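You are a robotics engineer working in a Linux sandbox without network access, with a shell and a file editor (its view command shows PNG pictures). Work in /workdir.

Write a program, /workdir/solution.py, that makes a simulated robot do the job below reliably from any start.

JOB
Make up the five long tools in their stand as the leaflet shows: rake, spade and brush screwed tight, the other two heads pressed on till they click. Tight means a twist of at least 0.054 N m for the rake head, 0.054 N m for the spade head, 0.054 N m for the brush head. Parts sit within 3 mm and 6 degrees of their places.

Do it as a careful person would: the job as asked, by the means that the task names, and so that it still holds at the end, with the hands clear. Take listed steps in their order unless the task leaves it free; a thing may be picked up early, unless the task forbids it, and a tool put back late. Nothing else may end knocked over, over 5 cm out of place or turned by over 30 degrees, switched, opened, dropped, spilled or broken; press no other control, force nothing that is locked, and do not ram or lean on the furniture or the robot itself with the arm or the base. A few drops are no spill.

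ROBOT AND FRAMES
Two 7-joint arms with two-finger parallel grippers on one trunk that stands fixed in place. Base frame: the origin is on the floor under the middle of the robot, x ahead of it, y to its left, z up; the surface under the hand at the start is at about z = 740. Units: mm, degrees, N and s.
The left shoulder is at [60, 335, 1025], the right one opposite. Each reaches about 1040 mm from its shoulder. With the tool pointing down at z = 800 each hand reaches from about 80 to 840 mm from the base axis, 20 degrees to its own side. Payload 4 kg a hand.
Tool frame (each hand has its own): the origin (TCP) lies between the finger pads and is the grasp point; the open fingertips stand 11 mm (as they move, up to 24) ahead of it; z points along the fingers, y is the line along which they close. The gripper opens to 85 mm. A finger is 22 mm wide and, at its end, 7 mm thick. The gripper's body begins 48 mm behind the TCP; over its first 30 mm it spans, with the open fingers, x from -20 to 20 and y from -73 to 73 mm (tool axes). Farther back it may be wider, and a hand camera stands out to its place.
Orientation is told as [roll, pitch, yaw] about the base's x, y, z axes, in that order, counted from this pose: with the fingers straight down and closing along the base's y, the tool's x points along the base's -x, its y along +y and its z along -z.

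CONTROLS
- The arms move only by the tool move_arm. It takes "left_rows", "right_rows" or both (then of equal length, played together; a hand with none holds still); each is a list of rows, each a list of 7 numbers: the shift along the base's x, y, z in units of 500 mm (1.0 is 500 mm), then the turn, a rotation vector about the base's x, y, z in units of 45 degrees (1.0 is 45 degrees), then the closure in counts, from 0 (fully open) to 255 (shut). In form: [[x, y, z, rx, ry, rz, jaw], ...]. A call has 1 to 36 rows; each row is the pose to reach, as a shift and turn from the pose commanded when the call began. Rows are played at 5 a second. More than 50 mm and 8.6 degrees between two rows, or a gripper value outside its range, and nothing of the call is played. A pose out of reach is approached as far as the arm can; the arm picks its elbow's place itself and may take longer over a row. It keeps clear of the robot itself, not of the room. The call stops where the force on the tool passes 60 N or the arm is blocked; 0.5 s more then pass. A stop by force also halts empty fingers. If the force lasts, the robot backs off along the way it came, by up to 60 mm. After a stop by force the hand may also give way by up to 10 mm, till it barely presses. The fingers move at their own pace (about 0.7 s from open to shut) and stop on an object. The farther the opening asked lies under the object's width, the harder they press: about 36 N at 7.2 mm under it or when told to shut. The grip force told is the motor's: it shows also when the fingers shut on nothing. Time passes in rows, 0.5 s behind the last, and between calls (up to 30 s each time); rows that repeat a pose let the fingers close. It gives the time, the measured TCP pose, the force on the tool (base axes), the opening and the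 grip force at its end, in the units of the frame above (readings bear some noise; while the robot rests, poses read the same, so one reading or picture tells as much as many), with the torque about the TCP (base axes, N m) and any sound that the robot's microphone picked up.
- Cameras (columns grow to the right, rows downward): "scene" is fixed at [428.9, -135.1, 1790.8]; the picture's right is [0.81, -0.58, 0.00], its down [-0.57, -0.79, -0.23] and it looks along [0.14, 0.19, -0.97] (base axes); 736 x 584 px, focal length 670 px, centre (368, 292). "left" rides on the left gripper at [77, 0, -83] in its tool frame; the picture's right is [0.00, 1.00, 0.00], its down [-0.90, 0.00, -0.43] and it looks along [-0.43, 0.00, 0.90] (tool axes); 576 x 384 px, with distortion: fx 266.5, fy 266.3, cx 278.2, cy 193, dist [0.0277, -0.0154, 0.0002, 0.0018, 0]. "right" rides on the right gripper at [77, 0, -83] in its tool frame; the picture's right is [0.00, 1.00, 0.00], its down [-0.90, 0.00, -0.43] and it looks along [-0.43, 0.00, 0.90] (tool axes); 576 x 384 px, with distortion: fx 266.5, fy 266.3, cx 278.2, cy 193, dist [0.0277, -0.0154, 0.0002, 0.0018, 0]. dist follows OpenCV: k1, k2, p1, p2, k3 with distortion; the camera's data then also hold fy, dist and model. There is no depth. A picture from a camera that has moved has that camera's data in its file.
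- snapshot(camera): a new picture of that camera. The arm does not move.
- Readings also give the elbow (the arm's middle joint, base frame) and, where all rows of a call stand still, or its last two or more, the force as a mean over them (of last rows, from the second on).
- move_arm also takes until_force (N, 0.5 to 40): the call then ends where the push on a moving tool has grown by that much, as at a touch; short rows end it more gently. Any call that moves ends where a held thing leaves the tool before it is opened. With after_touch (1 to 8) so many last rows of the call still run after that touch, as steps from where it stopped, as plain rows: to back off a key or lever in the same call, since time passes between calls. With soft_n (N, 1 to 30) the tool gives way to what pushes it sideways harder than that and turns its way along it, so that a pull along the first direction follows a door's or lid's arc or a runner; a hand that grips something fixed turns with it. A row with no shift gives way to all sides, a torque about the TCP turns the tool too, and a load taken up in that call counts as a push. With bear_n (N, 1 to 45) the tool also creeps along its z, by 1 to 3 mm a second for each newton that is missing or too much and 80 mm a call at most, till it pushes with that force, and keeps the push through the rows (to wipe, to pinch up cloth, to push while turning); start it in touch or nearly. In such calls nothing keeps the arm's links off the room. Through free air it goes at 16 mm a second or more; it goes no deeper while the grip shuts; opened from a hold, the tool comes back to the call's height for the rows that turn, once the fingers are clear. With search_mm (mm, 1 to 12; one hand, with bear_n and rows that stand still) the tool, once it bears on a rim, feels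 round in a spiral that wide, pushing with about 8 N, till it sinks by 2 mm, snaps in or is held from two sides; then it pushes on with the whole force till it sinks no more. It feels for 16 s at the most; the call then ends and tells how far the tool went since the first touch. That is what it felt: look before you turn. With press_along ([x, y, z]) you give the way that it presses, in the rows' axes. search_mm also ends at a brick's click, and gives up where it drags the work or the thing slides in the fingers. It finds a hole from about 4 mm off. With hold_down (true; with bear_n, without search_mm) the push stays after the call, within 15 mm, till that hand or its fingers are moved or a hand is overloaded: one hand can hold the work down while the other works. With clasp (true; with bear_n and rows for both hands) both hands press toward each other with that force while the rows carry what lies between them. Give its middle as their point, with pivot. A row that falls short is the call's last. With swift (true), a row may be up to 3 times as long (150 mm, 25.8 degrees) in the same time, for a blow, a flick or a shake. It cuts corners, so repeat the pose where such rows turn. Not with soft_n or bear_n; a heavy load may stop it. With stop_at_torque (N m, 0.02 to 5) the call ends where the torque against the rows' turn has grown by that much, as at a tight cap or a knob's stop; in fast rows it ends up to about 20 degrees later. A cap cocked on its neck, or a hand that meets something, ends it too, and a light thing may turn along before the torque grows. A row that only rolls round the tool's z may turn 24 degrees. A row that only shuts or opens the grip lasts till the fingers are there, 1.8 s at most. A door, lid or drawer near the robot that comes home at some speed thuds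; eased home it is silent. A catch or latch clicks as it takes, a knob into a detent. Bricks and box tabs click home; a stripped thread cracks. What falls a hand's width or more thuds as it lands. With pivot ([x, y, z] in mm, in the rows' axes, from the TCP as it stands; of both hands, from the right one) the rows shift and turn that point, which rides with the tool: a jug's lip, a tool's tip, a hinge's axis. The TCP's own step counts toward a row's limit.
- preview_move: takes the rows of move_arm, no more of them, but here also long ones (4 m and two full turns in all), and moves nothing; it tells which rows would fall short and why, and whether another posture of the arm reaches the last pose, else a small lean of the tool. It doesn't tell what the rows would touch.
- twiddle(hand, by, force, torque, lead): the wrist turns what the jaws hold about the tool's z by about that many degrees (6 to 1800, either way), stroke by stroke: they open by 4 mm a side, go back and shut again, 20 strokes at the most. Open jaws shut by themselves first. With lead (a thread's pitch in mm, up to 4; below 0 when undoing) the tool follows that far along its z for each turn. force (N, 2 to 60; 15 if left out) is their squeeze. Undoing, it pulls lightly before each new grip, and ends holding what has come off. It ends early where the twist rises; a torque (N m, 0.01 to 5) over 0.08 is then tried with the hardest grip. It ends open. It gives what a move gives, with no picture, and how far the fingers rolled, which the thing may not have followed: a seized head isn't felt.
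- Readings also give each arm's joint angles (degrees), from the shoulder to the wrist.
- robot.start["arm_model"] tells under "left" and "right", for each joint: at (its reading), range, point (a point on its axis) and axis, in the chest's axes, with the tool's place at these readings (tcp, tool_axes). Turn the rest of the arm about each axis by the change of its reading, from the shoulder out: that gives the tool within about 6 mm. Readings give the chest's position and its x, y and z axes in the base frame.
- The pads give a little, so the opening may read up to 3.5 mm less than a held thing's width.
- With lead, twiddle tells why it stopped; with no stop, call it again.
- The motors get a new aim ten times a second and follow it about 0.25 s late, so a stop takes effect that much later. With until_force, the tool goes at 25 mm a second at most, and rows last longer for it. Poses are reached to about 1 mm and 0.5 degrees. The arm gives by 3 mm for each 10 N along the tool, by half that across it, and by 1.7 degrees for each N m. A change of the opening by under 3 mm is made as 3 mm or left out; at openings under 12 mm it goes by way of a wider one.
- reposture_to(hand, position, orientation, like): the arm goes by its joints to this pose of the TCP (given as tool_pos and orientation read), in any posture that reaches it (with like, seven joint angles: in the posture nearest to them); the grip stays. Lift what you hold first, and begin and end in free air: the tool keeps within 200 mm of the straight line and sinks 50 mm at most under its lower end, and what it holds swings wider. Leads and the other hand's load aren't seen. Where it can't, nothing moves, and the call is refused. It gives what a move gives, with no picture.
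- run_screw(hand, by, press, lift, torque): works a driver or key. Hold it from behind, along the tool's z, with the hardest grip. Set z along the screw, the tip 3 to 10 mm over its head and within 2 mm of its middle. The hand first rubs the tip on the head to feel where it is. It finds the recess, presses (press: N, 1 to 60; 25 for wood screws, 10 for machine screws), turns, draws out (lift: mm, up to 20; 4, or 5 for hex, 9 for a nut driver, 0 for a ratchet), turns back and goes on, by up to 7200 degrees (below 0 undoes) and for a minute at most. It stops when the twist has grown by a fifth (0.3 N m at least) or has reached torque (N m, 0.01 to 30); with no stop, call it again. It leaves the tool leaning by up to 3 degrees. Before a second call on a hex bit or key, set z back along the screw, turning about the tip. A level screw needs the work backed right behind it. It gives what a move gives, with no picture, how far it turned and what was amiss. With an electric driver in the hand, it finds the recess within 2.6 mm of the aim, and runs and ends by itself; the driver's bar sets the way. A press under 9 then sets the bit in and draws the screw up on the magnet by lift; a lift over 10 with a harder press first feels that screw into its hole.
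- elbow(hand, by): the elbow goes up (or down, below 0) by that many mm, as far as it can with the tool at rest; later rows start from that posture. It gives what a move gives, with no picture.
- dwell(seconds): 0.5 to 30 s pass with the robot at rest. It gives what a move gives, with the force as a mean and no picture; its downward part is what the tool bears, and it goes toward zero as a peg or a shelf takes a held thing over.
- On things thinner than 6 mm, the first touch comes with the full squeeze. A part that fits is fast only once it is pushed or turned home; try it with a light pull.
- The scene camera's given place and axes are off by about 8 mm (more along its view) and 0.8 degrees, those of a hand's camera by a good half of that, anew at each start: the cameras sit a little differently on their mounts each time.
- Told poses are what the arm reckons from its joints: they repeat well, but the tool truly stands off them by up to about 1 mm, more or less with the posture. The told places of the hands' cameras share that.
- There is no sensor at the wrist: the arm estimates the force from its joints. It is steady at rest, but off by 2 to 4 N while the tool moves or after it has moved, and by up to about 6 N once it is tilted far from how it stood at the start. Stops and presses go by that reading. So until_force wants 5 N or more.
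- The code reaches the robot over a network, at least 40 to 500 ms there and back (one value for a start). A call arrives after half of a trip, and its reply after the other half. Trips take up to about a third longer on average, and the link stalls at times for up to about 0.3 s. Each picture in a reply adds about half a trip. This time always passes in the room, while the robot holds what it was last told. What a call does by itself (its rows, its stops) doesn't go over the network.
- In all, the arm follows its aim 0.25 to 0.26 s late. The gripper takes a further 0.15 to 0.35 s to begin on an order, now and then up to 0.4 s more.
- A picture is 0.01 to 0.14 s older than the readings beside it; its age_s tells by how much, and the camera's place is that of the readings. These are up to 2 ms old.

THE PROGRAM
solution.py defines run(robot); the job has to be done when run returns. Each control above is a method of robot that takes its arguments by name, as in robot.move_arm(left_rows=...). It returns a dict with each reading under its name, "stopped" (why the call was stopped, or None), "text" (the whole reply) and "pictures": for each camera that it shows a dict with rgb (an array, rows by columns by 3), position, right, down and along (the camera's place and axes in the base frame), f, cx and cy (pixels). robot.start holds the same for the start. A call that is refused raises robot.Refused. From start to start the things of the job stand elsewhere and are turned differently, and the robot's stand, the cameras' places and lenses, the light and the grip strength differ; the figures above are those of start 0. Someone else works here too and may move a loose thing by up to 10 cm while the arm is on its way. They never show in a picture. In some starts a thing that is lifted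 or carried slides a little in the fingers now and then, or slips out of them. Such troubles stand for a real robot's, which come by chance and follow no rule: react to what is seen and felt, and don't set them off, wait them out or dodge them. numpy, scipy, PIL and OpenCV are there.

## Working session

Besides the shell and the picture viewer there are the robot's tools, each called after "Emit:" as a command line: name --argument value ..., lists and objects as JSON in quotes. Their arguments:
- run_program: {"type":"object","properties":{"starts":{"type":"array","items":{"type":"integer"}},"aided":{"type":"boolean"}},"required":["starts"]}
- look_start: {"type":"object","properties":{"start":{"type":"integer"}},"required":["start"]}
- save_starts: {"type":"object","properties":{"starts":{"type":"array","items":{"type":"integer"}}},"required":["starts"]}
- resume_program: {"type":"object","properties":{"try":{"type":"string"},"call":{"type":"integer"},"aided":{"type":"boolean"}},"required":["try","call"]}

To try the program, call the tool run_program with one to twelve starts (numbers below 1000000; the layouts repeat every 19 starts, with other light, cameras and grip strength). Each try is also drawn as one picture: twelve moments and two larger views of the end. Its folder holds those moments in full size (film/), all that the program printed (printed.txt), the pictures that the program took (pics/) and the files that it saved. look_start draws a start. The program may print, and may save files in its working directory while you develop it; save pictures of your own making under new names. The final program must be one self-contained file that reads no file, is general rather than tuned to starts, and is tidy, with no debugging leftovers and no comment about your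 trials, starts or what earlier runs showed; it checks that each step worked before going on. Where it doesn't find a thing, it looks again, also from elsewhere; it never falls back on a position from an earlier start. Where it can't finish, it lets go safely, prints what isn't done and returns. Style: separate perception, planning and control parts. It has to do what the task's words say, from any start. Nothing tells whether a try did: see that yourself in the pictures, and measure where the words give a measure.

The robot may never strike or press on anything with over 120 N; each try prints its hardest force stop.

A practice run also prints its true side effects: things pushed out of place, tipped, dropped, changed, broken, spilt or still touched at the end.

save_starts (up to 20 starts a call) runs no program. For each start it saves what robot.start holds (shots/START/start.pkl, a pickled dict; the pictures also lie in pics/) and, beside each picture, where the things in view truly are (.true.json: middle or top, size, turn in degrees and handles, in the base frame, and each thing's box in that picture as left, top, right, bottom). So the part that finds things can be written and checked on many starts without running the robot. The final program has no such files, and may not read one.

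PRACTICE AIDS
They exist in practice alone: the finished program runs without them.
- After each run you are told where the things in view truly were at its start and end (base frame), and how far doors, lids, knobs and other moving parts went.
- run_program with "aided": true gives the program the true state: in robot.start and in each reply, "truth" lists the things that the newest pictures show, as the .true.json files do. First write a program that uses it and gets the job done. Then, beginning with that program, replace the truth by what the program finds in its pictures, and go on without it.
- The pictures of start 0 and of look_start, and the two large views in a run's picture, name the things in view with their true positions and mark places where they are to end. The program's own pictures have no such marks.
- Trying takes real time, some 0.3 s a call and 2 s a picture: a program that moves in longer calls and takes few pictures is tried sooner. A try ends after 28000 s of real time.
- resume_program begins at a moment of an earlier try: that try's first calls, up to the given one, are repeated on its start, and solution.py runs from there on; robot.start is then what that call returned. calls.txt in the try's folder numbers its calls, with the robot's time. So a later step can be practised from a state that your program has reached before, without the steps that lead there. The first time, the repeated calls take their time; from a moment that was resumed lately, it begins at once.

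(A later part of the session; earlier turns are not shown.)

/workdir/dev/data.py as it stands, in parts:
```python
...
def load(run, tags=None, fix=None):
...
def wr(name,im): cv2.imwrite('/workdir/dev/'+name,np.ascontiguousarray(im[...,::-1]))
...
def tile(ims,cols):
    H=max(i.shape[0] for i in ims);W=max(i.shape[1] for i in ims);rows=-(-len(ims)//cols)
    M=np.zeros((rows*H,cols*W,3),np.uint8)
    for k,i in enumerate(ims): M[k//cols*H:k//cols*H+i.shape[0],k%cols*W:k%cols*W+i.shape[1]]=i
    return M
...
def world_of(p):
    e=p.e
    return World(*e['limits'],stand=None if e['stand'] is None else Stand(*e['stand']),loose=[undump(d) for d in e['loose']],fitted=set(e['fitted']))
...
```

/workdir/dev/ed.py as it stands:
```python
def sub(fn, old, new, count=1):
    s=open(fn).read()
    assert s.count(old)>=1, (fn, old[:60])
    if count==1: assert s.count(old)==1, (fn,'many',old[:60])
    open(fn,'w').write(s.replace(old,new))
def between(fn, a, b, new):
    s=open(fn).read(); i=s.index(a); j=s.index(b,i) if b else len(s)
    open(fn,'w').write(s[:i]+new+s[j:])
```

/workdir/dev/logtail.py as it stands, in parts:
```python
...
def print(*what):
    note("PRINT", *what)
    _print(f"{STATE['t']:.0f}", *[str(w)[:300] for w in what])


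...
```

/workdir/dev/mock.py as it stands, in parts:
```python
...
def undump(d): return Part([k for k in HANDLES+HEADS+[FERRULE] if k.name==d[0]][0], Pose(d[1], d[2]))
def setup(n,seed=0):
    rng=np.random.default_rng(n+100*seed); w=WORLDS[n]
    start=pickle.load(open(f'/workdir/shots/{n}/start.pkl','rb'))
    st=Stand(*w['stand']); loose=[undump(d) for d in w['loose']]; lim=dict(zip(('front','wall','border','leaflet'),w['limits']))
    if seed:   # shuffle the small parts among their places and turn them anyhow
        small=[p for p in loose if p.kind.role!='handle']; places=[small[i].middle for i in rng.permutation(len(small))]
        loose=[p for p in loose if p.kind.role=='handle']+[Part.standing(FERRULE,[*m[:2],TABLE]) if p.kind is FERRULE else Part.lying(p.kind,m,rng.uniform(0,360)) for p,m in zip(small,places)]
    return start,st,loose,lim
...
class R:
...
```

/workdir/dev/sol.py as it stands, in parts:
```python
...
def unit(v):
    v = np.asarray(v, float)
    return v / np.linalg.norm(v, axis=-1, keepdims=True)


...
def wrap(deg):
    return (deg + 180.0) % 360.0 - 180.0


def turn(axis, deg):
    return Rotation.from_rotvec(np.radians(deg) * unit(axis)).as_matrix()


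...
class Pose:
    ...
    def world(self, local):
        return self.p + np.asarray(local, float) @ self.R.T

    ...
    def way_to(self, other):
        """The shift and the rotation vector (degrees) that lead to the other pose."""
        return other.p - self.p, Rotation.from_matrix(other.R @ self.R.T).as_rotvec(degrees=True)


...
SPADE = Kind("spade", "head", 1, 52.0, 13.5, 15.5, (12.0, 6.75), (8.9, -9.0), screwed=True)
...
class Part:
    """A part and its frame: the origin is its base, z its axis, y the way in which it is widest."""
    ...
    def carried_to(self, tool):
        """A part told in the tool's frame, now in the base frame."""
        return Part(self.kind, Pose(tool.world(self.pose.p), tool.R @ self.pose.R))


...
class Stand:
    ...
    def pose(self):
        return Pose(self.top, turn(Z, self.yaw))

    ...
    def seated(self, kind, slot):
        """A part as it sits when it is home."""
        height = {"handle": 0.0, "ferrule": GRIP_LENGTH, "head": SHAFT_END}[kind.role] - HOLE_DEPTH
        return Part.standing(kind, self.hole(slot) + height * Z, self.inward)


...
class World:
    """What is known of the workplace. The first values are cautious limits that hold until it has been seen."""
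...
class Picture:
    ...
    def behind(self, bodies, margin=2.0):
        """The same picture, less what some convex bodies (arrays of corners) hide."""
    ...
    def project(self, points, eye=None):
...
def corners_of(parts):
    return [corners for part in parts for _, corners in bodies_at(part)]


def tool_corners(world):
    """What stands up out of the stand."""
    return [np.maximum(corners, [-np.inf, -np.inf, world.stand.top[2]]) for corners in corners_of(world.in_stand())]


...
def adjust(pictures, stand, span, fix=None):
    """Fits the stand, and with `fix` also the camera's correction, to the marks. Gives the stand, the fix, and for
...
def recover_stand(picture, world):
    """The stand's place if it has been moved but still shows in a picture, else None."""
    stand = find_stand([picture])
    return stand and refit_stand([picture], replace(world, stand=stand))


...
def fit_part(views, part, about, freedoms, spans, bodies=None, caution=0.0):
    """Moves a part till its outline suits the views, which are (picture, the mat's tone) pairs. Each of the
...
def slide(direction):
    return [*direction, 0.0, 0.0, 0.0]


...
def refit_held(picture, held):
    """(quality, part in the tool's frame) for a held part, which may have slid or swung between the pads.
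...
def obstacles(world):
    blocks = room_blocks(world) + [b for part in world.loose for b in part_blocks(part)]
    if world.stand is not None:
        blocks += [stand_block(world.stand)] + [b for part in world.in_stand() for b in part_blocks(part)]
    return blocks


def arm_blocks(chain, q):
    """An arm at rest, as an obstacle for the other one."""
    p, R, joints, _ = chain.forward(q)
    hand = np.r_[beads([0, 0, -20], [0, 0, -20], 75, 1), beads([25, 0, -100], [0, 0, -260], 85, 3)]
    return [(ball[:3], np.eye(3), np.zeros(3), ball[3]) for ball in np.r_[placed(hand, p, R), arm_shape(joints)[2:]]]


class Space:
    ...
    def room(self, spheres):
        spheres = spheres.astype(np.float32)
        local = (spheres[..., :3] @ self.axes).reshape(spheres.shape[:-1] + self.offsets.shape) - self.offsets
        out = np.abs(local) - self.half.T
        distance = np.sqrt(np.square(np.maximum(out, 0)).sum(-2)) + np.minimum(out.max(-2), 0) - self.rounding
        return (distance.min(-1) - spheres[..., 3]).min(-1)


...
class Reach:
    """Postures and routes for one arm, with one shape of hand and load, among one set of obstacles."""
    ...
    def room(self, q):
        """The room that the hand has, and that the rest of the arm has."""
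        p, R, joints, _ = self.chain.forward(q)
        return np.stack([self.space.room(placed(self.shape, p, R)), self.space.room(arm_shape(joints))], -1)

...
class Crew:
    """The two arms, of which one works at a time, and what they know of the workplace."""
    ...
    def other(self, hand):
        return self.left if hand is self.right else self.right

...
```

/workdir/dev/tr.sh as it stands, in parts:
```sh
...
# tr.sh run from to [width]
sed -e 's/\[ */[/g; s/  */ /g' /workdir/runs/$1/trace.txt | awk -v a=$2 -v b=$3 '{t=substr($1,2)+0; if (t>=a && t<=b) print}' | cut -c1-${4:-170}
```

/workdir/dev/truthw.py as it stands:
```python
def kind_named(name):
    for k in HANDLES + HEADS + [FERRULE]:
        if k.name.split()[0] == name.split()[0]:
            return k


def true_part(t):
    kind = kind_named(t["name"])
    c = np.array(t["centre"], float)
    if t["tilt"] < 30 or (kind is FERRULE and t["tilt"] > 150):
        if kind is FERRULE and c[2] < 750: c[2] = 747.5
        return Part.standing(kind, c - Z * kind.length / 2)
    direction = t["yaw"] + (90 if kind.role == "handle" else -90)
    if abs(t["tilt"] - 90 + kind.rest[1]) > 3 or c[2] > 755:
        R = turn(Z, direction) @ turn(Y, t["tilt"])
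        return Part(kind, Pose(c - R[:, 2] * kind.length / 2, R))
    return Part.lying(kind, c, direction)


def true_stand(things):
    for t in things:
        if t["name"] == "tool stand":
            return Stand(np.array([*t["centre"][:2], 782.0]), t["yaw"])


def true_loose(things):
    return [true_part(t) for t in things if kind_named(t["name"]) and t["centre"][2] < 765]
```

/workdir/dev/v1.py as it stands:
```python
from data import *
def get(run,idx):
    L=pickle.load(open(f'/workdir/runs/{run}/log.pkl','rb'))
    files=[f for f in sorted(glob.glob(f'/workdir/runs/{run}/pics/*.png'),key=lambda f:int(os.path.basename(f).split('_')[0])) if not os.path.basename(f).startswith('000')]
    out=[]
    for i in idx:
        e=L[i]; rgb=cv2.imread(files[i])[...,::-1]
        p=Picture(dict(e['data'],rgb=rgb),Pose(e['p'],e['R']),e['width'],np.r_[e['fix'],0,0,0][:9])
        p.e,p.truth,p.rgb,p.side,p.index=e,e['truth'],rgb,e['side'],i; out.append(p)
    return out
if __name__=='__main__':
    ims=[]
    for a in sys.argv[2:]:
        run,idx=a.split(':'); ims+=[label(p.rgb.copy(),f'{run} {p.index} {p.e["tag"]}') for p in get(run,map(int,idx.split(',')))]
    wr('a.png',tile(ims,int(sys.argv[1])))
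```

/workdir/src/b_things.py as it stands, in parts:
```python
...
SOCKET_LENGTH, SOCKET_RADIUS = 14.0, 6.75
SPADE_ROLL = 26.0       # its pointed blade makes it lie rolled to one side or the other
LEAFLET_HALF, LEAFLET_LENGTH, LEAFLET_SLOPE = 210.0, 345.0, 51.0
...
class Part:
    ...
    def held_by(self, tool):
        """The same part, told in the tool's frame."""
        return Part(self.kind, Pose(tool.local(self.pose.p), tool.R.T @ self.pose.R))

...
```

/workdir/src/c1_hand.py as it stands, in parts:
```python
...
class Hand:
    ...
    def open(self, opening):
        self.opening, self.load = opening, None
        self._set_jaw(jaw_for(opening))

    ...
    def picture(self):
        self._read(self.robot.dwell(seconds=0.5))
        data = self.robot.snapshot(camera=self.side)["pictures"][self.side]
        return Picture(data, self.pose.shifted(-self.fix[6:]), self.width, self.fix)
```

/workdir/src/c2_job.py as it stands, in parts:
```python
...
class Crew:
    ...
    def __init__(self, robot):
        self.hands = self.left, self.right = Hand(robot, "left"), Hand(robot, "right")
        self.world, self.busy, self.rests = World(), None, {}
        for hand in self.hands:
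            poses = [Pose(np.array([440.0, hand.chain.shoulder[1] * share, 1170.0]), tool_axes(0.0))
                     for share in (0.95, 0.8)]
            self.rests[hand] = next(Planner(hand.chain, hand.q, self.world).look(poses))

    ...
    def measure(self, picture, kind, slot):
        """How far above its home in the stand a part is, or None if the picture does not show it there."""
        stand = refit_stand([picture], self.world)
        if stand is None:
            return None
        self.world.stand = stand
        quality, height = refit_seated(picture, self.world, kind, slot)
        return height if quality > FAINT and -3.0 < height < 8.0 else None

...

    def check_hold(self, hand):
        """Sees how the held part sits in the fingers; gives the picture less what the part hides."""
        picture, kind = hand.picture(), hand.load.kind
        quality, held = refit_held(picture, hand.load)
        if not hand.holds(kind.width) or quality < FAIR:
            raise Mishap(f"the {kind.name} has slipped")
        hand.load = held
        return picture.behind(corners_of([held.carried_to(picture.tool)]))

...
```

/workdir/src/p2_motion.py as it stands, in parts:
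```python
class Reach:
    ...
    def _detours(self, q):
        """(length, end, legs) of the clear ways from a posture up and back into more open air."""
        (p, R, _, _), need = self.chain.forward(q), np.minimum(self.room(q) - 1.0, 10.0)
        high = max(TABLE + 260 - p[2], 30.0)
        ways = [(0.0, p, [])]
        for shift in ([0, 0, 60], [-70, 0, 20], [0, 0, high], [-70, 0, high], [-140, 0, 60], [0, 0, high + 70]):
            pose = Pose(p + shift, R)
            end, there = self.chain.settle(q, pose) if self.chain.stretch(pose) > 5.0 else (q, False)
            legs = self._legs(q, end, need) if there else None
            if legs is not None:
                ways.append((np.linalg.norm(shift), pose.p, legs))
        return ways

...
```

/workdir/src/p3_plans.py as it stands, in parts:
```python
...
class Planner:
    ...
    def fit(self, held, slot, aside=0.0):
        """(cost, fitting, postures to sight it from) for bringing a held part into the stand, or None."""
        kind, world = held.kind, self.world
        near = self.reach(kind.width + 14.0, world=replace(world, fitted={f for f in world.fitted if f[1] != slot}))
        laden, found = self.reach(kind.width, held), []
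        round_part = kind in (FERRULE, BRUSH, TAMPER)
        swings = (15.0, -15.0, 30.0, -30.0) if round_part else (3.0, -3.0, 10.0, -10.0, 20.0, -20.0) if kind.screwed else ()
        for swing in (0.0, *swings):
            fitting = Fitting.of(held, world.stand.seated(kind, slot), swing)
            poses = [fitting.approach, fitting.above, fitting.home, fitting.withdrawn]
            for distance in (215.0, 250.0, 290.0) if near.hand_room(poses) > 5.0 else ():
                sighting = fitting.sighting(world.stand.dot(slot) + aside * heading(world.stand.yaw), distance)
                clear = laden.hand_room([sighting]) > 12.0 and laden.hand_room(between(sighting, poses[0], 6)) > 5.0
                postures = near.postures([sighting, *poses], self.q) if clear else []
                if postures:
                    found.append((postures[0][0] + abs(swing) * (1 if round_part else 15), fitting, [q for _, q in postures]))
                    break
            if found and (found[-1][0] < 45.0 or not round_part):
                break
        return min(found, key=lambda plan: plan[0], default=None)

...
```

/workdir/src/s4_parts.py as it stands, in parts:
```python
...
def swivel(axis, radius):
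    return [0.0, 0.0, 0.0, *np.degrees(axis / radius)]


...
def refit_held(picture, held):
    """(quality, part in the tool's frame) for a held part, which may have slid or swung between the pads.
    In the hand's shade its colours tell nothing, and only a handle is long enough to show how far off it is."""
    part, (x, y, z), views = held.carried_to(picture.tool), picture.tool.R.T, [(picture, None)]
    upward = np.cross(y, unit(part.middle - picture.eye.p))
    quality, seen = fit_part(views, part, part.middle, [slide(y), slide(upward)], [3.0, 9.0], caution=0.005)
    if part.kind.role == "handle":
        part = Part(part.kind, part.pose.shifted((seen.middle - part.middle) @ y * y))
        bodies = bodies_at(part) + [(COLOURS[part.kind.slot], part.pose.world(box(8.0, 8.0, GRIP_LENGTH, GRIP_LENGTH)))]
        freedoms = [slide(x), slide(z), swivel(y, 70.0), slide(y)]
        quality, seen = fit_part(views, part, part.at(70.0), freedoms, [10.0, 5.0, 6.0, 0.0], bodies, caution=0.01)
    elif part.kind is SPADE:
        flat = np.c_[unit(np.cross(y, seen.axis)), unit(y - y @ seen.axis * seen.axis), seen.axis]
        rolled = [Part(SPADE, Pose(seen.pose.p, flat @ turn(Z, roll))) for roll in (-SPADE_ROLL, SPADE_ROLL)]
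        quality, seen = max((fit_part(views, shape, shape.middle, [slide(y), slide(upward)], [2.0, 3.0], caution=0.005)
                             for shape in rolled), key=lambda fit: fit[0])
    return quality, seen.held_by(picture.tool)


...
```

```bash
cd /workdir/dev; python - <<'E'
from mock import *
np.set_printoptions(suppress=True,precision=1)
for n in range(19):
    start,st,loose,lim=setup(n); robot=R(); robot.start=start
    c=Crew(robot); o=[]
    for h in c.hands:
        r=Reach(h.chain,obstacles(c.world)+arm_blocks(c.other(h).chain,c.other(h).q),85)
        r2=Reach(h.chain,obstacles(c.world)+arm_blocks(c.other(h).chain,c.rests[c.other(h)]),85)
        o+=[h.pose.p.round(),r.room(h.q),r2.room(c.rests[h])]
    print(n,*o)
start,st,loose,lim=setup(10); print(st.top,st.yaw,lim)
E
```

```text
0 [ 529.  124. 1024.] [198.8  67.1] [68.  63.1] [ 494. -227. 1020.] [193.8 143.3] [341.2 156.6]
1 [ 485.  245. 1047.] [141.6  27.9] [68.2 63.3] [ 439. -138. 1056.] [224.8 151.9] [341.1 156.7]
2 [ 511.  186. 1034.] [199.9  20.4] [68.  63.2] [ 496. -224. 1011.] [253.3 142.1] [341.1 156.6]
3 [ 500.  312. 1068.] [ 74.6 -78.3] [68.1 63.2] [ 438. -140. 1052.] [287.1 151.8] [341.1 156.4]
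4 [ 497.  217. 1028.] [168.4  41.1] [67.9 63. ] [ 404. -220. 1091.] [284.9 152.5] [341.3 156.6]
5 [ 468.  275. 1069.] [ 111.4 -124.1] [68.  63.2] [ 525. -142. 1003.] [260.1 141.4] [341.1 156.7]
6 [ 452.  304. 1092.] [ 81.8 -89.2] [68.1 63.3] [ 457.  -59. 1014.] [215.2 147.6] [341.1 156.5]
7 [ 529.  120. 1000.] [219.3  67.2] [67.9 63. ] [ 485. -245. 1076.] [207.6 144. ] [341.2 156.6]
8 [ 446.  311. 1066.] [ 75.8 -99.6] [68.  63.2] [ 373.  -49. 1096.] [204.6 154.4] [341.1 156.6]
9 [ 527.  134. 1025.] [195.2  63.2] [68.1 63.2] [ 499. -215. 1040.] [190.9 146.9] [341.1 156.6]
10 [ 504.  390. 1018.] [-3.2  8.2] [67.9 63. ] [ 450.  -92. 1058.] [299.6 150.4] [341.2 156.6]
11 [ 463.  284. 1072.] [103.2 -28.5] [68.1 63.2] [ 445. -117. 1092.] [242.8 151.9] [341.2 156.8]
12 [ 418.  191. 1083.] [181.7  63.6] [68.  63.1] [ 436. -148. 1073.] [184.5 152.3] [341.1 156.5]
13 [ 439.  321. 1052.] [  65.3 -142.5] [68.  63.1] [ 445. -117. 1062.] [280.4 150.9] [341.1 156.7]
14 [ 503.  205. 1038.] [181.7  42.7] [68.1 63.2] [ 415. -199. 1083.] [251.3 151. ] [341.1 156.6]
15 [ 524.  145. 1024.] [223.8  62.6] [67.9 63.1] [ 492. -232. 1042.] [219.2 142.5] [341.2 156.6]
16 [ 511.  186. 1011.] [201.7  31.1] [68.1 63.2] [ 502. -208. 1002.] [234.7 143.8] [341.1 156.8]
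17 [ 512.  182. 1023.] [204.2  20.8] [67.9 63.1] [ 456. -296. 1048.] [284.6 142.9] [341.2 156.7]
18 [ 411.  205. 1079.] [167.   45.1] [68.1 63.2] [ 444. -120. 1058.] [173.1 150.8] [341.1 156.5]
[696.5 153.4 782. ] -88.95329218554834 {'front': np.float64(417.0), 'wall': np.float64(677.0), 'border': np.float64(-190.0), 'leaflet': (array([883.2, 130. ]), np.float64(-4.5), 220.0)}
```

```bash
cd /workdir/src; PYTHONPATH=../dev python - <<'E'
from ed import *
sub('c2_job.py','''        self.world, self.busy, self.rests = World(), None, {}
''','''        self.world, self.busy, self.rests = World(), None, {}
        self.world.wall = max(self.world.wall, self.left.pose.p[1] + 105.0)
''')
sub('p2_motion.py','''[-140, 0, 60], [0, 0, high + 70]):''','''[-140, 0, 60], [0, 0, high + 70],
                      [0, 80, 40], [0, -80, 40]):''')
E
cd ../dev; python build.py logtail; python mock.py 0 10 | cut -c1-200; cat > t42.py <<'E'
from data import *
for run in sorted(glob.glob('/workdir/runs/02[48]*')):
    try: P=load(run,tags=('check_hold',))
    except Exception: continue
    for p in P:
        if p.e['load'][0]!='spade': continue
        held=undump(p.e['load']); part=held.carried_to(p.tool); y=p.tool.R[:,1]; views=[(p,None)]
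        upward=np.cross(y,unit(part.middle-p.eye.p)); q,seen=fit_part(views,part,part.middle,[slide(y),slide(upward)],[3.0,9.0],caution=0.005)
        flat=np.c_[unit(np.cross(y,seen.axis)),unit(y-y@seen.axis*seen.axis),seen.axis]
        qs=[fit_part(views,s,s.middle,[slide(y),slide(upward)],[2.0,3.0],caution=0.005)[0] for s in [Part(SPADE,Pose(seen.pose.p,flat@turn(Z,r))) for r in (-39,-26,-13,0,13,26,39)]]
        r=refit_held(p,held)[1]
        print(run[14:],p.index,'prior roll %.0f'%np.degrees(np.arctan2(-(flat.T@part.pose.R)[0,1],(flat.T@part.pose.R)[1,1])),np.round(qs,2))
    print('   ',[l[l.index('true'):][-9:].strip() for l in open(run+'/trace.txt') if 'refit_seated' in l and 'yaw' in l][2:4])
E
python t42.py
```

```text
2324 lines
10 15 sim 1213 cpu 16 fer:l25 DOWN fer:l25 DOWN spa:r25 DOWN red:r yel:l gre:l blu:l whi:l fer:l fer:l fer:l fer:l fer:l rak:r scr:l80 spa:l scr:l55 bru:l scr:l55 tam:r wip:r OK
    []
    []
    []
    []
    []
    []
028_start12 105 prior roll -180 [0.44 0.47 0.56 0.6  0.62 0.56 0.5 ]
028_start12 106 prior roll -164 [0.47 0.53 0.58 0.54 0.56 0.58 0.54]
    ['0 yaw -9', 'yaw -12']
    []
028_start2 65 prior roll 180 [0.42 0.47 0.54 0.58 0.59 0.51 0.49]
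028_start2 66 prior roll -171 [0.52 0.59 0.67 0.66 0.66 0.56 0.51]
    ['yaw -11', 'yaw -13']
028_start4 60 prior roll -180 [0.55 0.63 0.59 0.53 0.57 0.51 0.5 ]
028_start4 61 prior roll 162 [0.58 0.67 0.67 0.65 0.64 0.56 0.52]
    ['0 yaw 8', '0 yaw 7']
028_start7 58 prior roll -180 [0.48 0.51 0.58 0.51 0.52 0.49 0.43]
028_start7 59 prior roll 164 [0.5  0.61 0.64 0.61 0.6  0.57 0.5 ]
    ['0 yaw 7', '0 yaw 7']
    []
```

```bash
cd /workdir/dev; python - <<'E'
from v1 import *
P=get('028_start4',[60,61]); P2=get('028_start2',[65,66])
print([ (t['name'],t['size']) for t in P[0].truth if t['name'][:3] in('spa','rak')])
L=load('/workdir/runs/028_start4',tags=('inspect','come_to'))
S=[p for p in L if p.e['task'][0]=='spade']
ims=[]
for p in P+P2:
    part=undump(p.e['load']).carried_to(p.tool); c=p.project(part.middle).astype(int)
    ims.append(cv2.resize(p.rgb[max(c[1]-90,0):c[1]+70,c[0]-50:c[0]+50],None,fx=3,fy=3,interpolation=cv2.INTER_CUBIC))
for p in S[:2]:
    w=world_of(p); part=w.stand.seated(SPADE,1); c=p.project(part.middle).astype(int)
    im=cv2.resize(p.rgb[max(c[1]-48,0):c[1]+48,c[0]-30:c[0]+30],None,fx=5,fy=5,interpolation=cv2.INTER_CUBIC)
    for b in corners_of([part]):
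        h=cv2.convexHull(((p.project(b)-[c[0]-30,max(c[1]-48,0)]+0.5)*5).astype(np.int32)); cv2.polylines(im,[h],True,(255,0,255),1)
    ims.append(im)
wr('a.png',tile(ims,6))
E
```

```text
[('rake head', [28.0, 14.0, 44.0]), ('spade head', [24.0, 14.0, 52.0])]
```

View /workdir/dev/a.png

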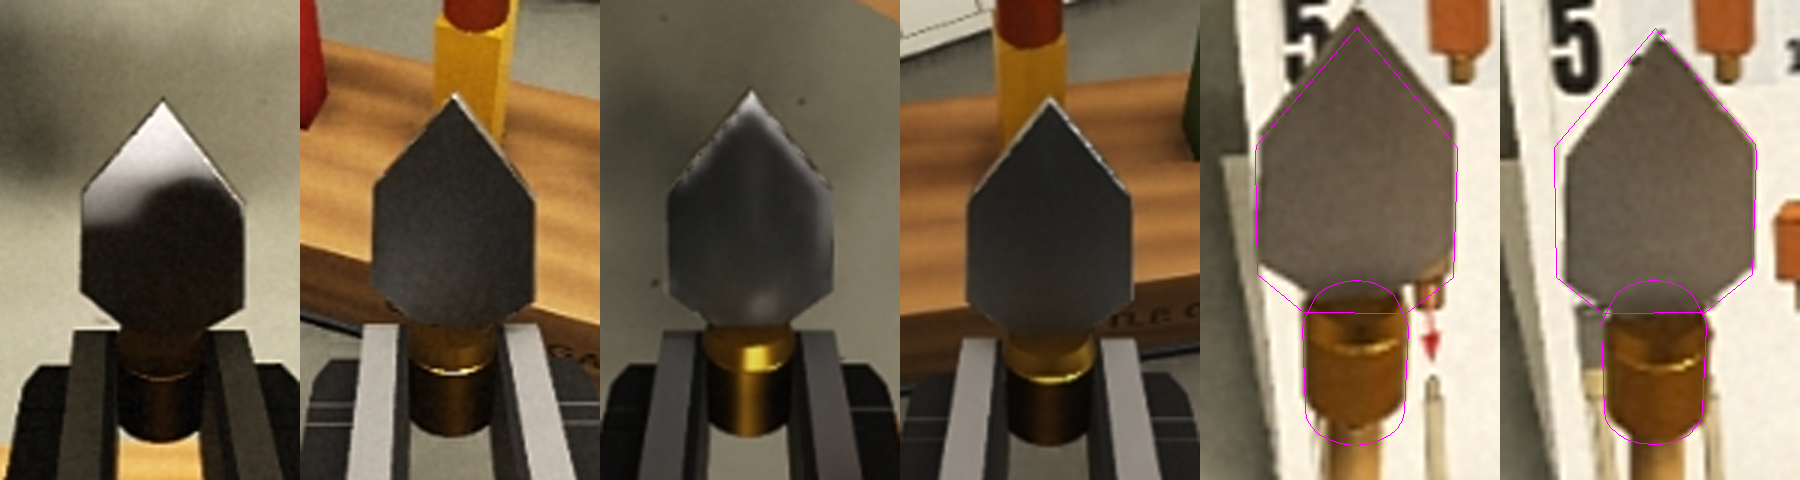

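```bash
cd /workdir/src; PYTHONPATH=../dev python - <<'E'
from ed import *
between('s4_parts.py','''    elif part.kind is SPADE:''','''    return quality, seen.held_by(picture.tool)''','''    elif part.kind is SPADE and abs(held.pose.R[1, 1]) > 0.98:
        freedoms = [swivel(seen.axis, 12.0), slide(y), slide(upward)]
        quality, rolled = fit_part(views, seen, seen.middle, freedoms, [6.0, 1.0, 1.0], caution=0.002)
        roll = np.copysign(SPADE_ROLL, seen.pose.way_to(rolled.pose)[1] @ seen.axis)
        seen = Part(SPADE, Pose(rolled.pose.p, seen.pose.R @ turn(Z, roll)))
''')
sub('b_things.py','SPADE_ROLL = 26.0 ','SPADE_ROLL = 24.5 ')
E
cd ../dev; python build.py logtail; python - <<'E'
from data import *
for run in sorted(glob.glob('/workdir/runs/028*')):
    P=[p for p in load(run,tags=('check_hold',)) if p.e['load'][0]=='spade'][:1]
    for p in P:
        held=undump(p.e['load']); q,r=refit_held(p,held); print(run[14:],round(q,2),(held.pose.way_to(r.pose)[1]@held.axis).round(),(r.pose.p-held.pose.p).round(1))
P=load('/workdir/runs/028_start13',tags=('check_hold',))
for p in P[-8:]:
    w=world_of(p); held=undump(p.e['load']); pic=p.behind(corners_of([held.carried_to(p.tool)]))
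    s,_,ag=adjust([pic.behind(tool_corners(w),1.0)],w.stand,9.0); t=[t for t in p.truth if t['name']=='tool stand'][0]
    print(p.index,p.e['task'],ag[0].astype(int),(s.top-t['centre']).round(1)[:2],round(s.top[2],1),round(wrap(s.yaw-t['yaw']),1))
# stand moved: can one sighting picture find it again?
for run in ('028_start8','028_start13','028_start4'):
  P=load('/workdir/runs/'+run,tags=('check_hold',))[1::2]; out=[]
  for p in P[::2]:
    w=world_of(p); held=undump(p.e['load']); pic=p.behind(corners_of([held.carried_to(p.tool)])); t=[t for t in p.truth if t['name']=='tool stand']
    s=recover_stand(pic,w); out.append('-' if s is None else f"{np.linalg.norm((s.top-t[0]['centre'])[:2]):.0f}")
  print(run,out)
E
```

```text
2324 lines
028_start12 0.62 24.0 [-0.   0.5 -0. ]
028_start2 0.59 25.0 [ 0.2 -0.3  0.1]
028_start4 0.65 -24.0 [-1.   1.1 -0.6]
028_start7 0.6 -24.0 [ 0.1 -0.1  0. ]
139 ('white handle', 4) [1 1] [-1.5 -0.1] 781.9 -0.3
140 ('white handle', 4) [1 1] [-1.4 -0.1] 782.1 -0.3
141 ('white handle', 4) [1 1] [-1.1 -0.2] 781.8 -0.2
151 ('white handle', 4) [] [ 1.4 -0.4] 782.0 0.4
152 ('white handle', 4) [1 1] [-2.   0.1] 782.2 0.3
153 ('white handle', 4) [1 1] [-1.1 -0.3] 781.7 0.4
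154 ('white handle', 4) [1 1] [-0.6 -0.9] 780.9 0.4
155 ('white handle', 4) [1 1] [-2.6 -0.1] 782.4 0.3
028_start8 ['1']
028_start13 ['1', '0', '-', '-', '-', '-', '-', '-', '-', '-', '-', '-', '-']
028_start4 ['1', '1', '1', '1', '1', '2', '1', '2']
```

```bash
cd /workdir/dev; (python mock.py 1 $(seq 0 18) > m0.txt 2>&1 & python mock.py 2 $(seq 0 18) > m1.txt 2>&1; wait); cat m0.txt m1.txt | sed 's/\(red\|yel\|gre\|blu\|whi\|fer\|rak\|spa\|bru\|tam\|wip\):[lr][-0-9]* //g; s/scr:[lr][0-9]* //g; s/ 15 sim//' | cut -c1-170
```

```text
0 1122 cpu 12 OK
1 1121 cpu 12 DOWN OK
2 1100 cpu 12 OK
3 1146 cpu 16 DOWN OK
4 1125 cpu 14 OK
5 1148 cpu 14 OK
6 1147 cpu 14 OK
7 1176 cpu 14 DOWN OK
8 1181 cpu 17 DOWN OK
9 1178 cpu 15 DOWN OK
10 1186 cpu 16 DOWN DOWN OK
11 1171 cpu 18 DOWN OK
12 1159 cpu 14 DOWN OK
13 1168 cpu 11 DOWN OK
14 922 cpu 14 DOWN !the spade cannot be fitted as it is held. DOWN !the spade cannot be fitted as it is held. DOWN !the spade cannot be fitted as it is held. DOWN !the sp
15 1096 cpu 13 OK
16 1135 cpu 12 OK
17 1118 cpu 12 OK
18 1133 cpu 13 OK
0 1160 cpu 13 OK
1 1098 cpu 12 OK
2 1092 cpu 12 OK
3 1102 cpu 12 OK
4 1149 cpu 16 DOWN OK
5 1173 cpu 16 DOWN OK
6 1099 cpu 14 OK
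7 1111 cpu 13 OK
8 1154 cpu 18 DOWN OK
9 1148 cpu 14 DOWN OK
10 1230 cpu 17 DOWN wip:l12B DOWN OK
11 1201 cpu 21 DOWN DOWN wip:lB DOWN OK
12 1172 cpu 12 DOWN OK
13 1130 cpu 10 OK
14 1116 cpu 11 OK
15 1070 cpu 11 OK
16 1128 cpu 13 OK
17 1140 cpu 12 OK
18 1144 cpu 12 OK
```

```bash
cd /workdir/src; PYTHONPATH=../dev python - <<'E'
from ed import *
sub('p3_plans.py','''        swings = (15.0, -15.0, 30.0, -30.0) if round_part else (3.0, -3.0, 10.0, -10.0, 20.0, -20.0) if kind.screwed else ()
        for swing in (0.0, *swings):''','''        swings = (15.0, 30.0) if round_part else (3.0, 10.0, 20.0, SPADE_ROLL, 35.0, 45.0) if kind.screwed else ()
        for swing in (0.0, *np.outer(swings, (1, -1)).flat):''')
E
cd ../dev; python build.py logtail; python mock.py 1 14 | cut -c1-250
```

```text
2324 lines
14 15 sim 1198 cpu 14 spa:l25 DOWN red:r yel:r-5 gre:r blu:r whi:r fer:l fer:l46 fer:l fer:l fer:l rak:r-19 scr:r55 spa:l scr:l55 bru:r scr:r55 tam:l wip:l OK
```

Emit:
run_program --starts '[8,10,11,12,13,3]' --aided true

```text
start 8: the program ran to its end; ended at 1530 s after 784 calls; force stops 0; side effects: none; picture: runs/029_start8/film.png
truly, at the start (base frame, mm): tool stand middle [653.0, 169.0, 761.0], turned -90.0 degrees; red tool handle middle [490.0, 93.0, 748.0], turned -89.0 degrees; ferrule middle [578.0, 491.0, 747.0], turned -76.0 degrees; yellow tool handle middle [480.0, 233.0, 748.0], turned -89.0 degrees; ferrule middle [440.0, 464.0, 747.0], turned 87.0 degrees; green tool handle middle [488.0, 57.0, 748.0], turned -88.0 degrees; ferrule middle [551.0, 340.0, 747.0], turned 175.0 degrees; blue tool handle middle [497.0, 183.0, 748.0], turned -90.0 degrees; ferrule middle [733.0, 406.0, 747.0], turned 2.0 degrees; white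 tool handle middle [505.0, 135.0, 748.0], turned -96.0 degrees; ferrule middle [660.0, 462.0, 747.0], turned 167.0 degrees; rake head middle [544.0, -1.0, 745.0], turned -149.0 degrees; spade head middle [726.0, -29.0, 745.0], turned -19.0 degrees; brush head middle [436.0, -27.0, 747.0], turned -178.0 degrees; tamper head middle [548.0, -163.0, 751.0], turned -23.0 degrees; wiper head middle [485.0, -91.0, 748.0], turned 177.0 degrees
truly, at the end (base frame, mm): tool stand middle [653.0, 169.0, 761.0], turned -90.0 degrees; red tool handle middle [661.0, 279.0, 830.0], turned -91.0 degrees; ferrule middle [661.0, 113.0, 837.0], turned -137.0 degrees; yellow tool handle middle [661.0, 224.0, 830.0], turned -92.0 degrees; ferrule middle [660.0, 58.0, 837.0], turned -18.0 degrees; green tool handle middle [661.0, 169.0, 830.0], turned -92.0 degrees; ferrule middle [661.0, 279.0, 837.0], turned 69.0 degrees; blue tool handle middle [660.0, 113.0, 830.0], turned -90.0 degrees; ferrule middle [661.0, 224.0, 837.0], turned -15.0 degrees; white tool handle middle [660.0, 59.0, 830.0], turned -90.0 degrees; ferrule middle [661.0, 169.0, 837.0], turned 135.0 degrees; rake head middle [661.0, 279.0, 922.0], turned 88.0 degrees; spade head middle [661.0, 224.0, 926.0], turned 74.0 degrees; tamper head middle [662.0, 113.0, 921.0], turned 179.0 degrees
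1530 All five tools are made up.
1530 end, cpu 28, 78 pictures

start 10: the program ran to its end; ended at 1620 s after 835 calls; force stops 0; side effects: none; picture: runs/029_start10/film.png
truly, at the start (base frame, mm): tool stand middle [697.0, 153.0, 761.0], turned -89.0 degrees; red tool handle middle [540.0, 97.0, 748.0], turned -93.0 degrees; ferrule middle [699.0, 400.0, 747.0], turned -77.0 degrees; yellow tool handle middle [545.0, 250.0, 748.0], turned -90.0 degrees; ferrule middle [546.0, 313.0, 747.0], turned -37.0 degrees; green tool handle middle [530.0, 51.0, 748.0], turned -97.0 degrees; ferrule middle [785.0, 125.0, 747.0], turned -175.0 degrees; blue tool handle middle [548.0, 192.0, 748.0], turned -91.0 degrees; ferrule middle [487.0, 305.0, 747.0], turned -3.0 degrees; white tool handle middle [526.0, 139.0, 748.0], turned -89.0 degrees; ferrule middle [778.0, 275.0, 747.0], turned 120.0 degrees; rake head middle [655.0, -78.0, 745.0], turned 97.0 degrees; spade head middle [791.0, 3.0, 745.0], turned -18.0 degrees; brush head middle [465.0, -156.0, 747.0], turned 118.0 degrees; tamper head middle [665.0, -153.0, 751.0], turned 134.0 degrees; wiper head middle [541.0, -64.0, 748.0], turned -178.0 degrees
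truly, at the end (base frame, mm): tool stand middle [697.0, 153.0, 761.0], turned -89.0 degrees; red tool handle middle [704.0, 263.0, 830.0], turned -90.0 degrees; ferrule middle [704.0, 264.0, 837.0], turned -106.0 degrees; yellow tool handle middle [704.0, 208.0, 830.0], turned -91.0 degrees; ferrule middle [704.0, 209.0, 837.0], turned -21.0 degrees; green tool handle middle [705.0, 153.0, 830.0], turned -90.0 degrees; ferrule middle [705.0, 154.0, 837.0], turned 76.0 degrees; blue tool handle middle [706.0, 98.0, 830.0], turned -89.0 degrees; ferrule middle [705.0, 98.0, 837.0], turned -17.0 degrees; white tool handle middle [707.0, 43.0, 830.0], turned -89.0 degrees; ferrule middle [706.0, 43.0, 837.0], turned 27.0 degrees; rake head middle [704.0, 263.0, 922.0], turned 88.0 degrees; spade head middle [704.0, 208.0, 926.0], turned 55.0 degrees; brush head middle [705.0, 153.0, 920.0], turned 168.0 degrees; tamper head middle [706.0, 98.0, 921.0], turned -180.0 degrees
476 Setback: the fingers did not get the ferrule as they should.
1620 All five tools are made up.
1620 end, cpu 43, 89 pictures

start 11: the program ran to its end; ended at 2071 s after 987 calls; force stops 0; side effects: none; picture: runs/029_start11/film.png
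truly, at the start (base frame, mm): tool stand middle [691.0, 166.0, 761.0], turned -94.0 degrees; red tool handle middle [518.0, 101.0, 748.0], turned -99.0 degrees; ferrule middle [766.0, 345.0, 747.0], turned -164.0 degrees; yellow tool handle middle [545.0, 250.0, 748.0], turned -90.0 degrees; ferrule middle [529.0, 306.0, 747.0], turned -107.0 degrees; green tool handle middle [543.0, 43.0, 748.0], turned -82.0 degrees; ferrule middle [676.0, 410.0, 747.0], turned 43.0 degrees; blue tool handle middle [539.0, 198.0, 748.0], turned -98.0 degrees; ferrule middle [639.0, 351.0, 747.0], turned 1.0 degrees; white tool handle middle [545.0, 150.0, 748.0], turned -90.0 degrees; ferrule middle [474.0, 405.0, 747.0], turned -171.0 degrees; rake head middle [580.0, -34.0, 745.0], turned 66.0 degrees; spade head middle [677.0, -91.0, 745.0], turned 98.0 degrees; brush head middle [538.0, -218.0, 747.0], turned -170.0 degrees; tamper head middle [796.0, -141.0, 751.0], turned -180.0 degrees; wiper head middle [746.0, -37.0, 748.0], turned -155.0 degrees
truly, at the end (base frame, mm): tool stand middle [691.0, 166.0, 761.0], turned -94.0 degrees; red tool handle middle [707.0, 276.0, 830.0], turned -92.0 degrees; ferrule middle [707.0, 276.0, 837.0], turned -121.0 degrees; yellow tool handle middle [703.0, 220.0, 830.0], turned -95.0 degrees; ferrule middle [699.0, 166.0, 837.0], turned -170.0 degrees; green tool handle middle [699.0, 166.0, 830.0], turned -94.0 degrees; ferrule middle [696.0, 111.0, 837.0], turned -6.0 degrees; blue tool handle middle [695.0, 111.0, 830.0], turned -94.0 degrees; ferrule middle [703.0, 221.0, 837.0], turned -33.0 degrees; white tool handle middle [692.0, 56.0, 830.0], turned -94.0 degrees; ferrule middle [692.0, 56.0, 837.0], turned 110.0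 degrees; tamper head middle [697.0, 110.0, 921.0], turned 166.0 degrees; wiper head middle [613.0, 197.0, 754.0], turned -15.0 degrees
1656 Setback: the left arm was stopped on its way.
1752 Setback: the fingers did not get the wiper as they should.
1858 Setback: the fingers did not get the wiper as they should.
1958 Setback: the fingers did not get the wiper as they should.
2062 Setback: the fingers did not get the wiper as they should.
2062 Giving up.
2071 Not done: the wiper at the white dot.
2071 end, cpu 108, 117 pictures

start 12: the program ran to its end; ended at 1606 s after 820 calls; force stops 0; side effects: none; picture: runs/029_start12/film.png
truly, at the start (base frame, mm): tool stand middle [686.0, 85.0, 761.0], turned -91.0 degrees; red tool handle middle [516.0, 56.0, 748.0], turned -87.0 degrees; ferrule middle [478.0, 301.0, 747.0], turned -82.0 degrees; yellow tool handle middle [643.0, 290.0, 748.0], turned -92.0 degrees; ferrule middle [668.0, 361.0, 747.0], turned -54.0 degrees; green tool handle middle [550.0, -14.0, 748.0], turned -111.0 degrees; ferrule middle [773.0, 124.0, 747.0], turned 155.0 degrees; blue tool handle middle [527.0, 158.0, 748.0], turned -83.0 degrees; ferrule middle [523.0, 255.0, 747.0], turned 95.0 degrees; white tool handle middle [521.0, 102.0, 748.0], turned -91.0 degrees; ferrule middle [787.0, 406.0, 747.0], turned 110.0 degrees; rake head middle [473.0, -129.0, 745.0], turned -103.0 degrees; spade head middle [621.0, -185.0, 745.0], turned 35.0 degrees; brush head middle [645.0, -114.0, 747.0], turned 104.0 degrees; tamper head middle [715.0, -167.0, 751.0], turned 65.0 degrees; wiper head middle [772.0, -10.0, 748.0], turned 34.0 degrees
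truly, at the end (base frame, mm): tool stand middle [686.0, 85.0, 761.0], turned -91.0 degrees; red tool handle middle [696.0, 195.0, 830.0], turned -91.0 degrees; ferrule middle [693.0, 29.0, 837.0], turned -144.0 degrees; yellow tool handle middle [695.0, 140.0, 830.0], turned -93.0 degrees; ferrule middle [694.0, 86.0, 837.0], turned -102.0 degrees; green tool handle middle [694.0, 85.0, 830.0], turned -94.0 degrees; ferrule middle [696.0, 196.0, 837.0], turned -108.0 degrees; blue tool handle middle [692.0, 30.0, 830.0], turned -91.0 degrees; ferrule middle [695.0, 141.0, 837.0], turned 47.0 degrees; white tool handle middle [691.0, -25.0, 830.0], turned -91.0 degrees; ferrule middle [691.0, -25.0, 837.0], turned 63.0 degrees; spade head middle [695.0, 140.0, 926.0], turned 78.0 degrees; brush head middle [694.0, 85.0, 920.0], turned 164.0 degrees; tamper head middle [693.0, 30.0, 921.0], turned 179.0 degrees; wiper head middle [691.0, -25.0, 923.0], turned 89.0 degrees
412 Setback: the fingers did not get the ferrule as they should.
1606 All five tools are made up.
1606 end, cpu 30, 85 pictures

start 13: the program ran to its end; ended at 993 s after 567 calls; force stops 0; side effects: none; picture: runs/029_start13/film.png
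truly, at the start (base frame, mm): tool stand middle [741.0, 59.0, 761.0], turned 92.0 degrees; red tool handle middle [578.0, 51.0, 748.0], turned -96.0 degrees; ferrule middle [785.0, 426.0, 747.0], turned -161.0 degrees; yellow tool handle middle [592.0, 243.0, 748.0], turned -90.0 degrees; ferrule middle [584.0, 405.0, 747.0], turned 98.0 degrees; green tool handle middle [595.0, 0.0, 748.0], turned -90.0 degrees; ferrule middle [744.0, 359.0, 747.0], turned -38.0 degrees; blue tool handle middle [591.0, 162.0, 748.0], turned -82.0 degrees; ferrule middle [658.0, 490.0, 747.0], turned 93.0 degrees; white tool handle middle [577.0, 117.0, 748.0], turned -90.0 degrees; ferrule middle [565.0, 366.0, 747.0], turned 2.0 degrees; rake head middle [849.0, 102.0, 745.0], turned -10.0 degrees; spade head middle [532.0, -55.0, 745.0], turned -32.0 degrees; brush head middle [629.0, -247.0, 747.0], turned 101.0 degrees; tamper head middle [718.0, -191.0, 751.0], turned 19.0 degrees; wiper head middle [603.0, -125.0, 748.0], turned -55.0 degrees
truly, at the end (base frame, mm): tool stand middle [741.0, 59.0, 761.0], turned 92.0 degrees; red tool handle middle [736.0, -51.0, 830.0], turned -88.0 degrees; ferrule middle [732.0, 59.0, 837.0], turned 155.0 degrees; yellow tool handle middle [735.0, 3.0, 830.0], turned -88.0 degrees; ferrule middle [730.0, 114.0, 837.0], turned 55.0 degrees; green tool handle middle [733.0, 59.0, 830.0], turned -88.0 degrees; ferrule middle [735.0, -51.0, 837.0], turned -81.0 degrees; blue tool handle middle [731.0, 114.0, 830.0], turned -88.0 degrees; ferrule middle [730.0, 168.0, 837.0], turned 50.0 degrees; white tool handle middle [729.0, 168.0, 830.0], turned -88.0 degrees; ferrule middle [734.0, 4.0, 837.0], turned -42.0 degrees; rake head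 middle [546.0, -204.0, 745.0], turned 43.0 degrees; spade head middle [532.0, -55.0, 745.0], turned -32.0 degrees; brush head middle [629.0, -247.0, 747.0], turned 101.0 degrees; tamper head middle [718.0, -191.0, 751.0], turned 19.0 degrees; wiper head middle [603.0, -125.0, 748.0], turned -55.0 degrees
152 Setback: the right hand did not get where it should.
733 Setback: the fingers did not get the ferrule as they should.
824 Setback: the ferrule is not home.
878 Setback: the ferrule is not home.
927 Setback: the ferrule is not home.
982 Setback: the ferrule is not home.
982 Giving up.
993 Not done: the ferrule at the white dot, the rake at the red dot, the spade at the yellow dot, the brush at the green dot, the tamper at the blue dot, the wiper at the white dot.
993 end, cpu 39, 91 pictures

start 3: the program ran to its end; ended at 1669 s after 871 calls; force stops 0; side effects: none; picture: runs/029_start3/film.png
truly, at the start (base frame, mm): tool stand middle [659.0, 61.0, 761.0], turned -101.0 degrees; red tool handle middle [493.0, 50.0, 748.0], turned -80.0 degrees; ferrule middle [559.0, 241.0, 747.0], turned 118.0 degrees; yellow tool handle middle [487.0, 191.0, 748.0], turned -96.0 degrees; ferrule middle [619.0, 311.0, 747.0], turned 87.0 degrees; green tool handle middle [492.0, -16.0, 748.0], turned -91.0 degrees; ferrule middle [526.0, 419.0, 747.0], turned -45.0 degrees; blue tool handle middle [481.0, 148.0, 748.0], turned -92.0 degrees; ferrule middle [455.0, 365.0, 747.0], turned 161.0 degrees; white tool handle middle [466.0, 101.0, 748.0], turned -93.0 degrees; ferrule middle [560.0, 286.0, 747.0], turned -10.0 degrees; rake head middle [545.0, -148.0, 745.0], turned 50.0 degrees; spade head middle [701.0, -166.0, 745.0], turned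 -72.0 degrees; brush head middle [702.0, -254.0, 747.0], turned -170.0 degrees; tamper head middle [473.0, -87.0, 751.0], turned 103.0 degrees; wiper head middle [628.0, -201.0, 748.0], turned 31.0 degrees
truly, at the end (base frame, mm): tool stand middle [659.0, 61.0, 761.0], turned -101.0 degrees; red tool handle middle [688.0, 168.0, 830.0], turned -101.0 degrees; ferrule middle [689.0, 168.0, 837.0], turned 107.0 degrees; yellow tool handle middle [677.0, 113.0, 830.0], turned -103.0 degrees; ferrule middle [678.0, 114.0, 837.0], turned 44.0 degrees; green tool handle middle [667.0, 59.0, 830.0], turned -103.0 degrees; ferrule middle [645.0, -49.0, 837.0], turned -86.0 degrees; blue tool handle middle [656.0, 5.0, 830.0], turned -101.0 degrees; ferrule middle [655.0, 5.0, 837.0], turned 117.0 degrees; white tool handle middle [645.0, -49.0, 830.0], turned -101.0 degrees; ferrule middle [667.0, 60.0, 837.0], turned -38.0 degrees; rake head middle [688.0, 168.0, 922.0], turned 75.0 degrees; spade head middle [677.0, 113.0, 926.0], turned 67.0 degrees; brush head middle [667.0, 59.0, 920.0], turned 157.0 degrees; tamper head middle [657.0, 5.0, 921.0], turned 177.0 degrees; wiper head middle [645.0, -48.0, 923.0], turned 79.0 degrees
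1586 Setback: the wiper is not home.
1669 All five tools are made up.
1669 end, cpu 44, 92 pictures
```

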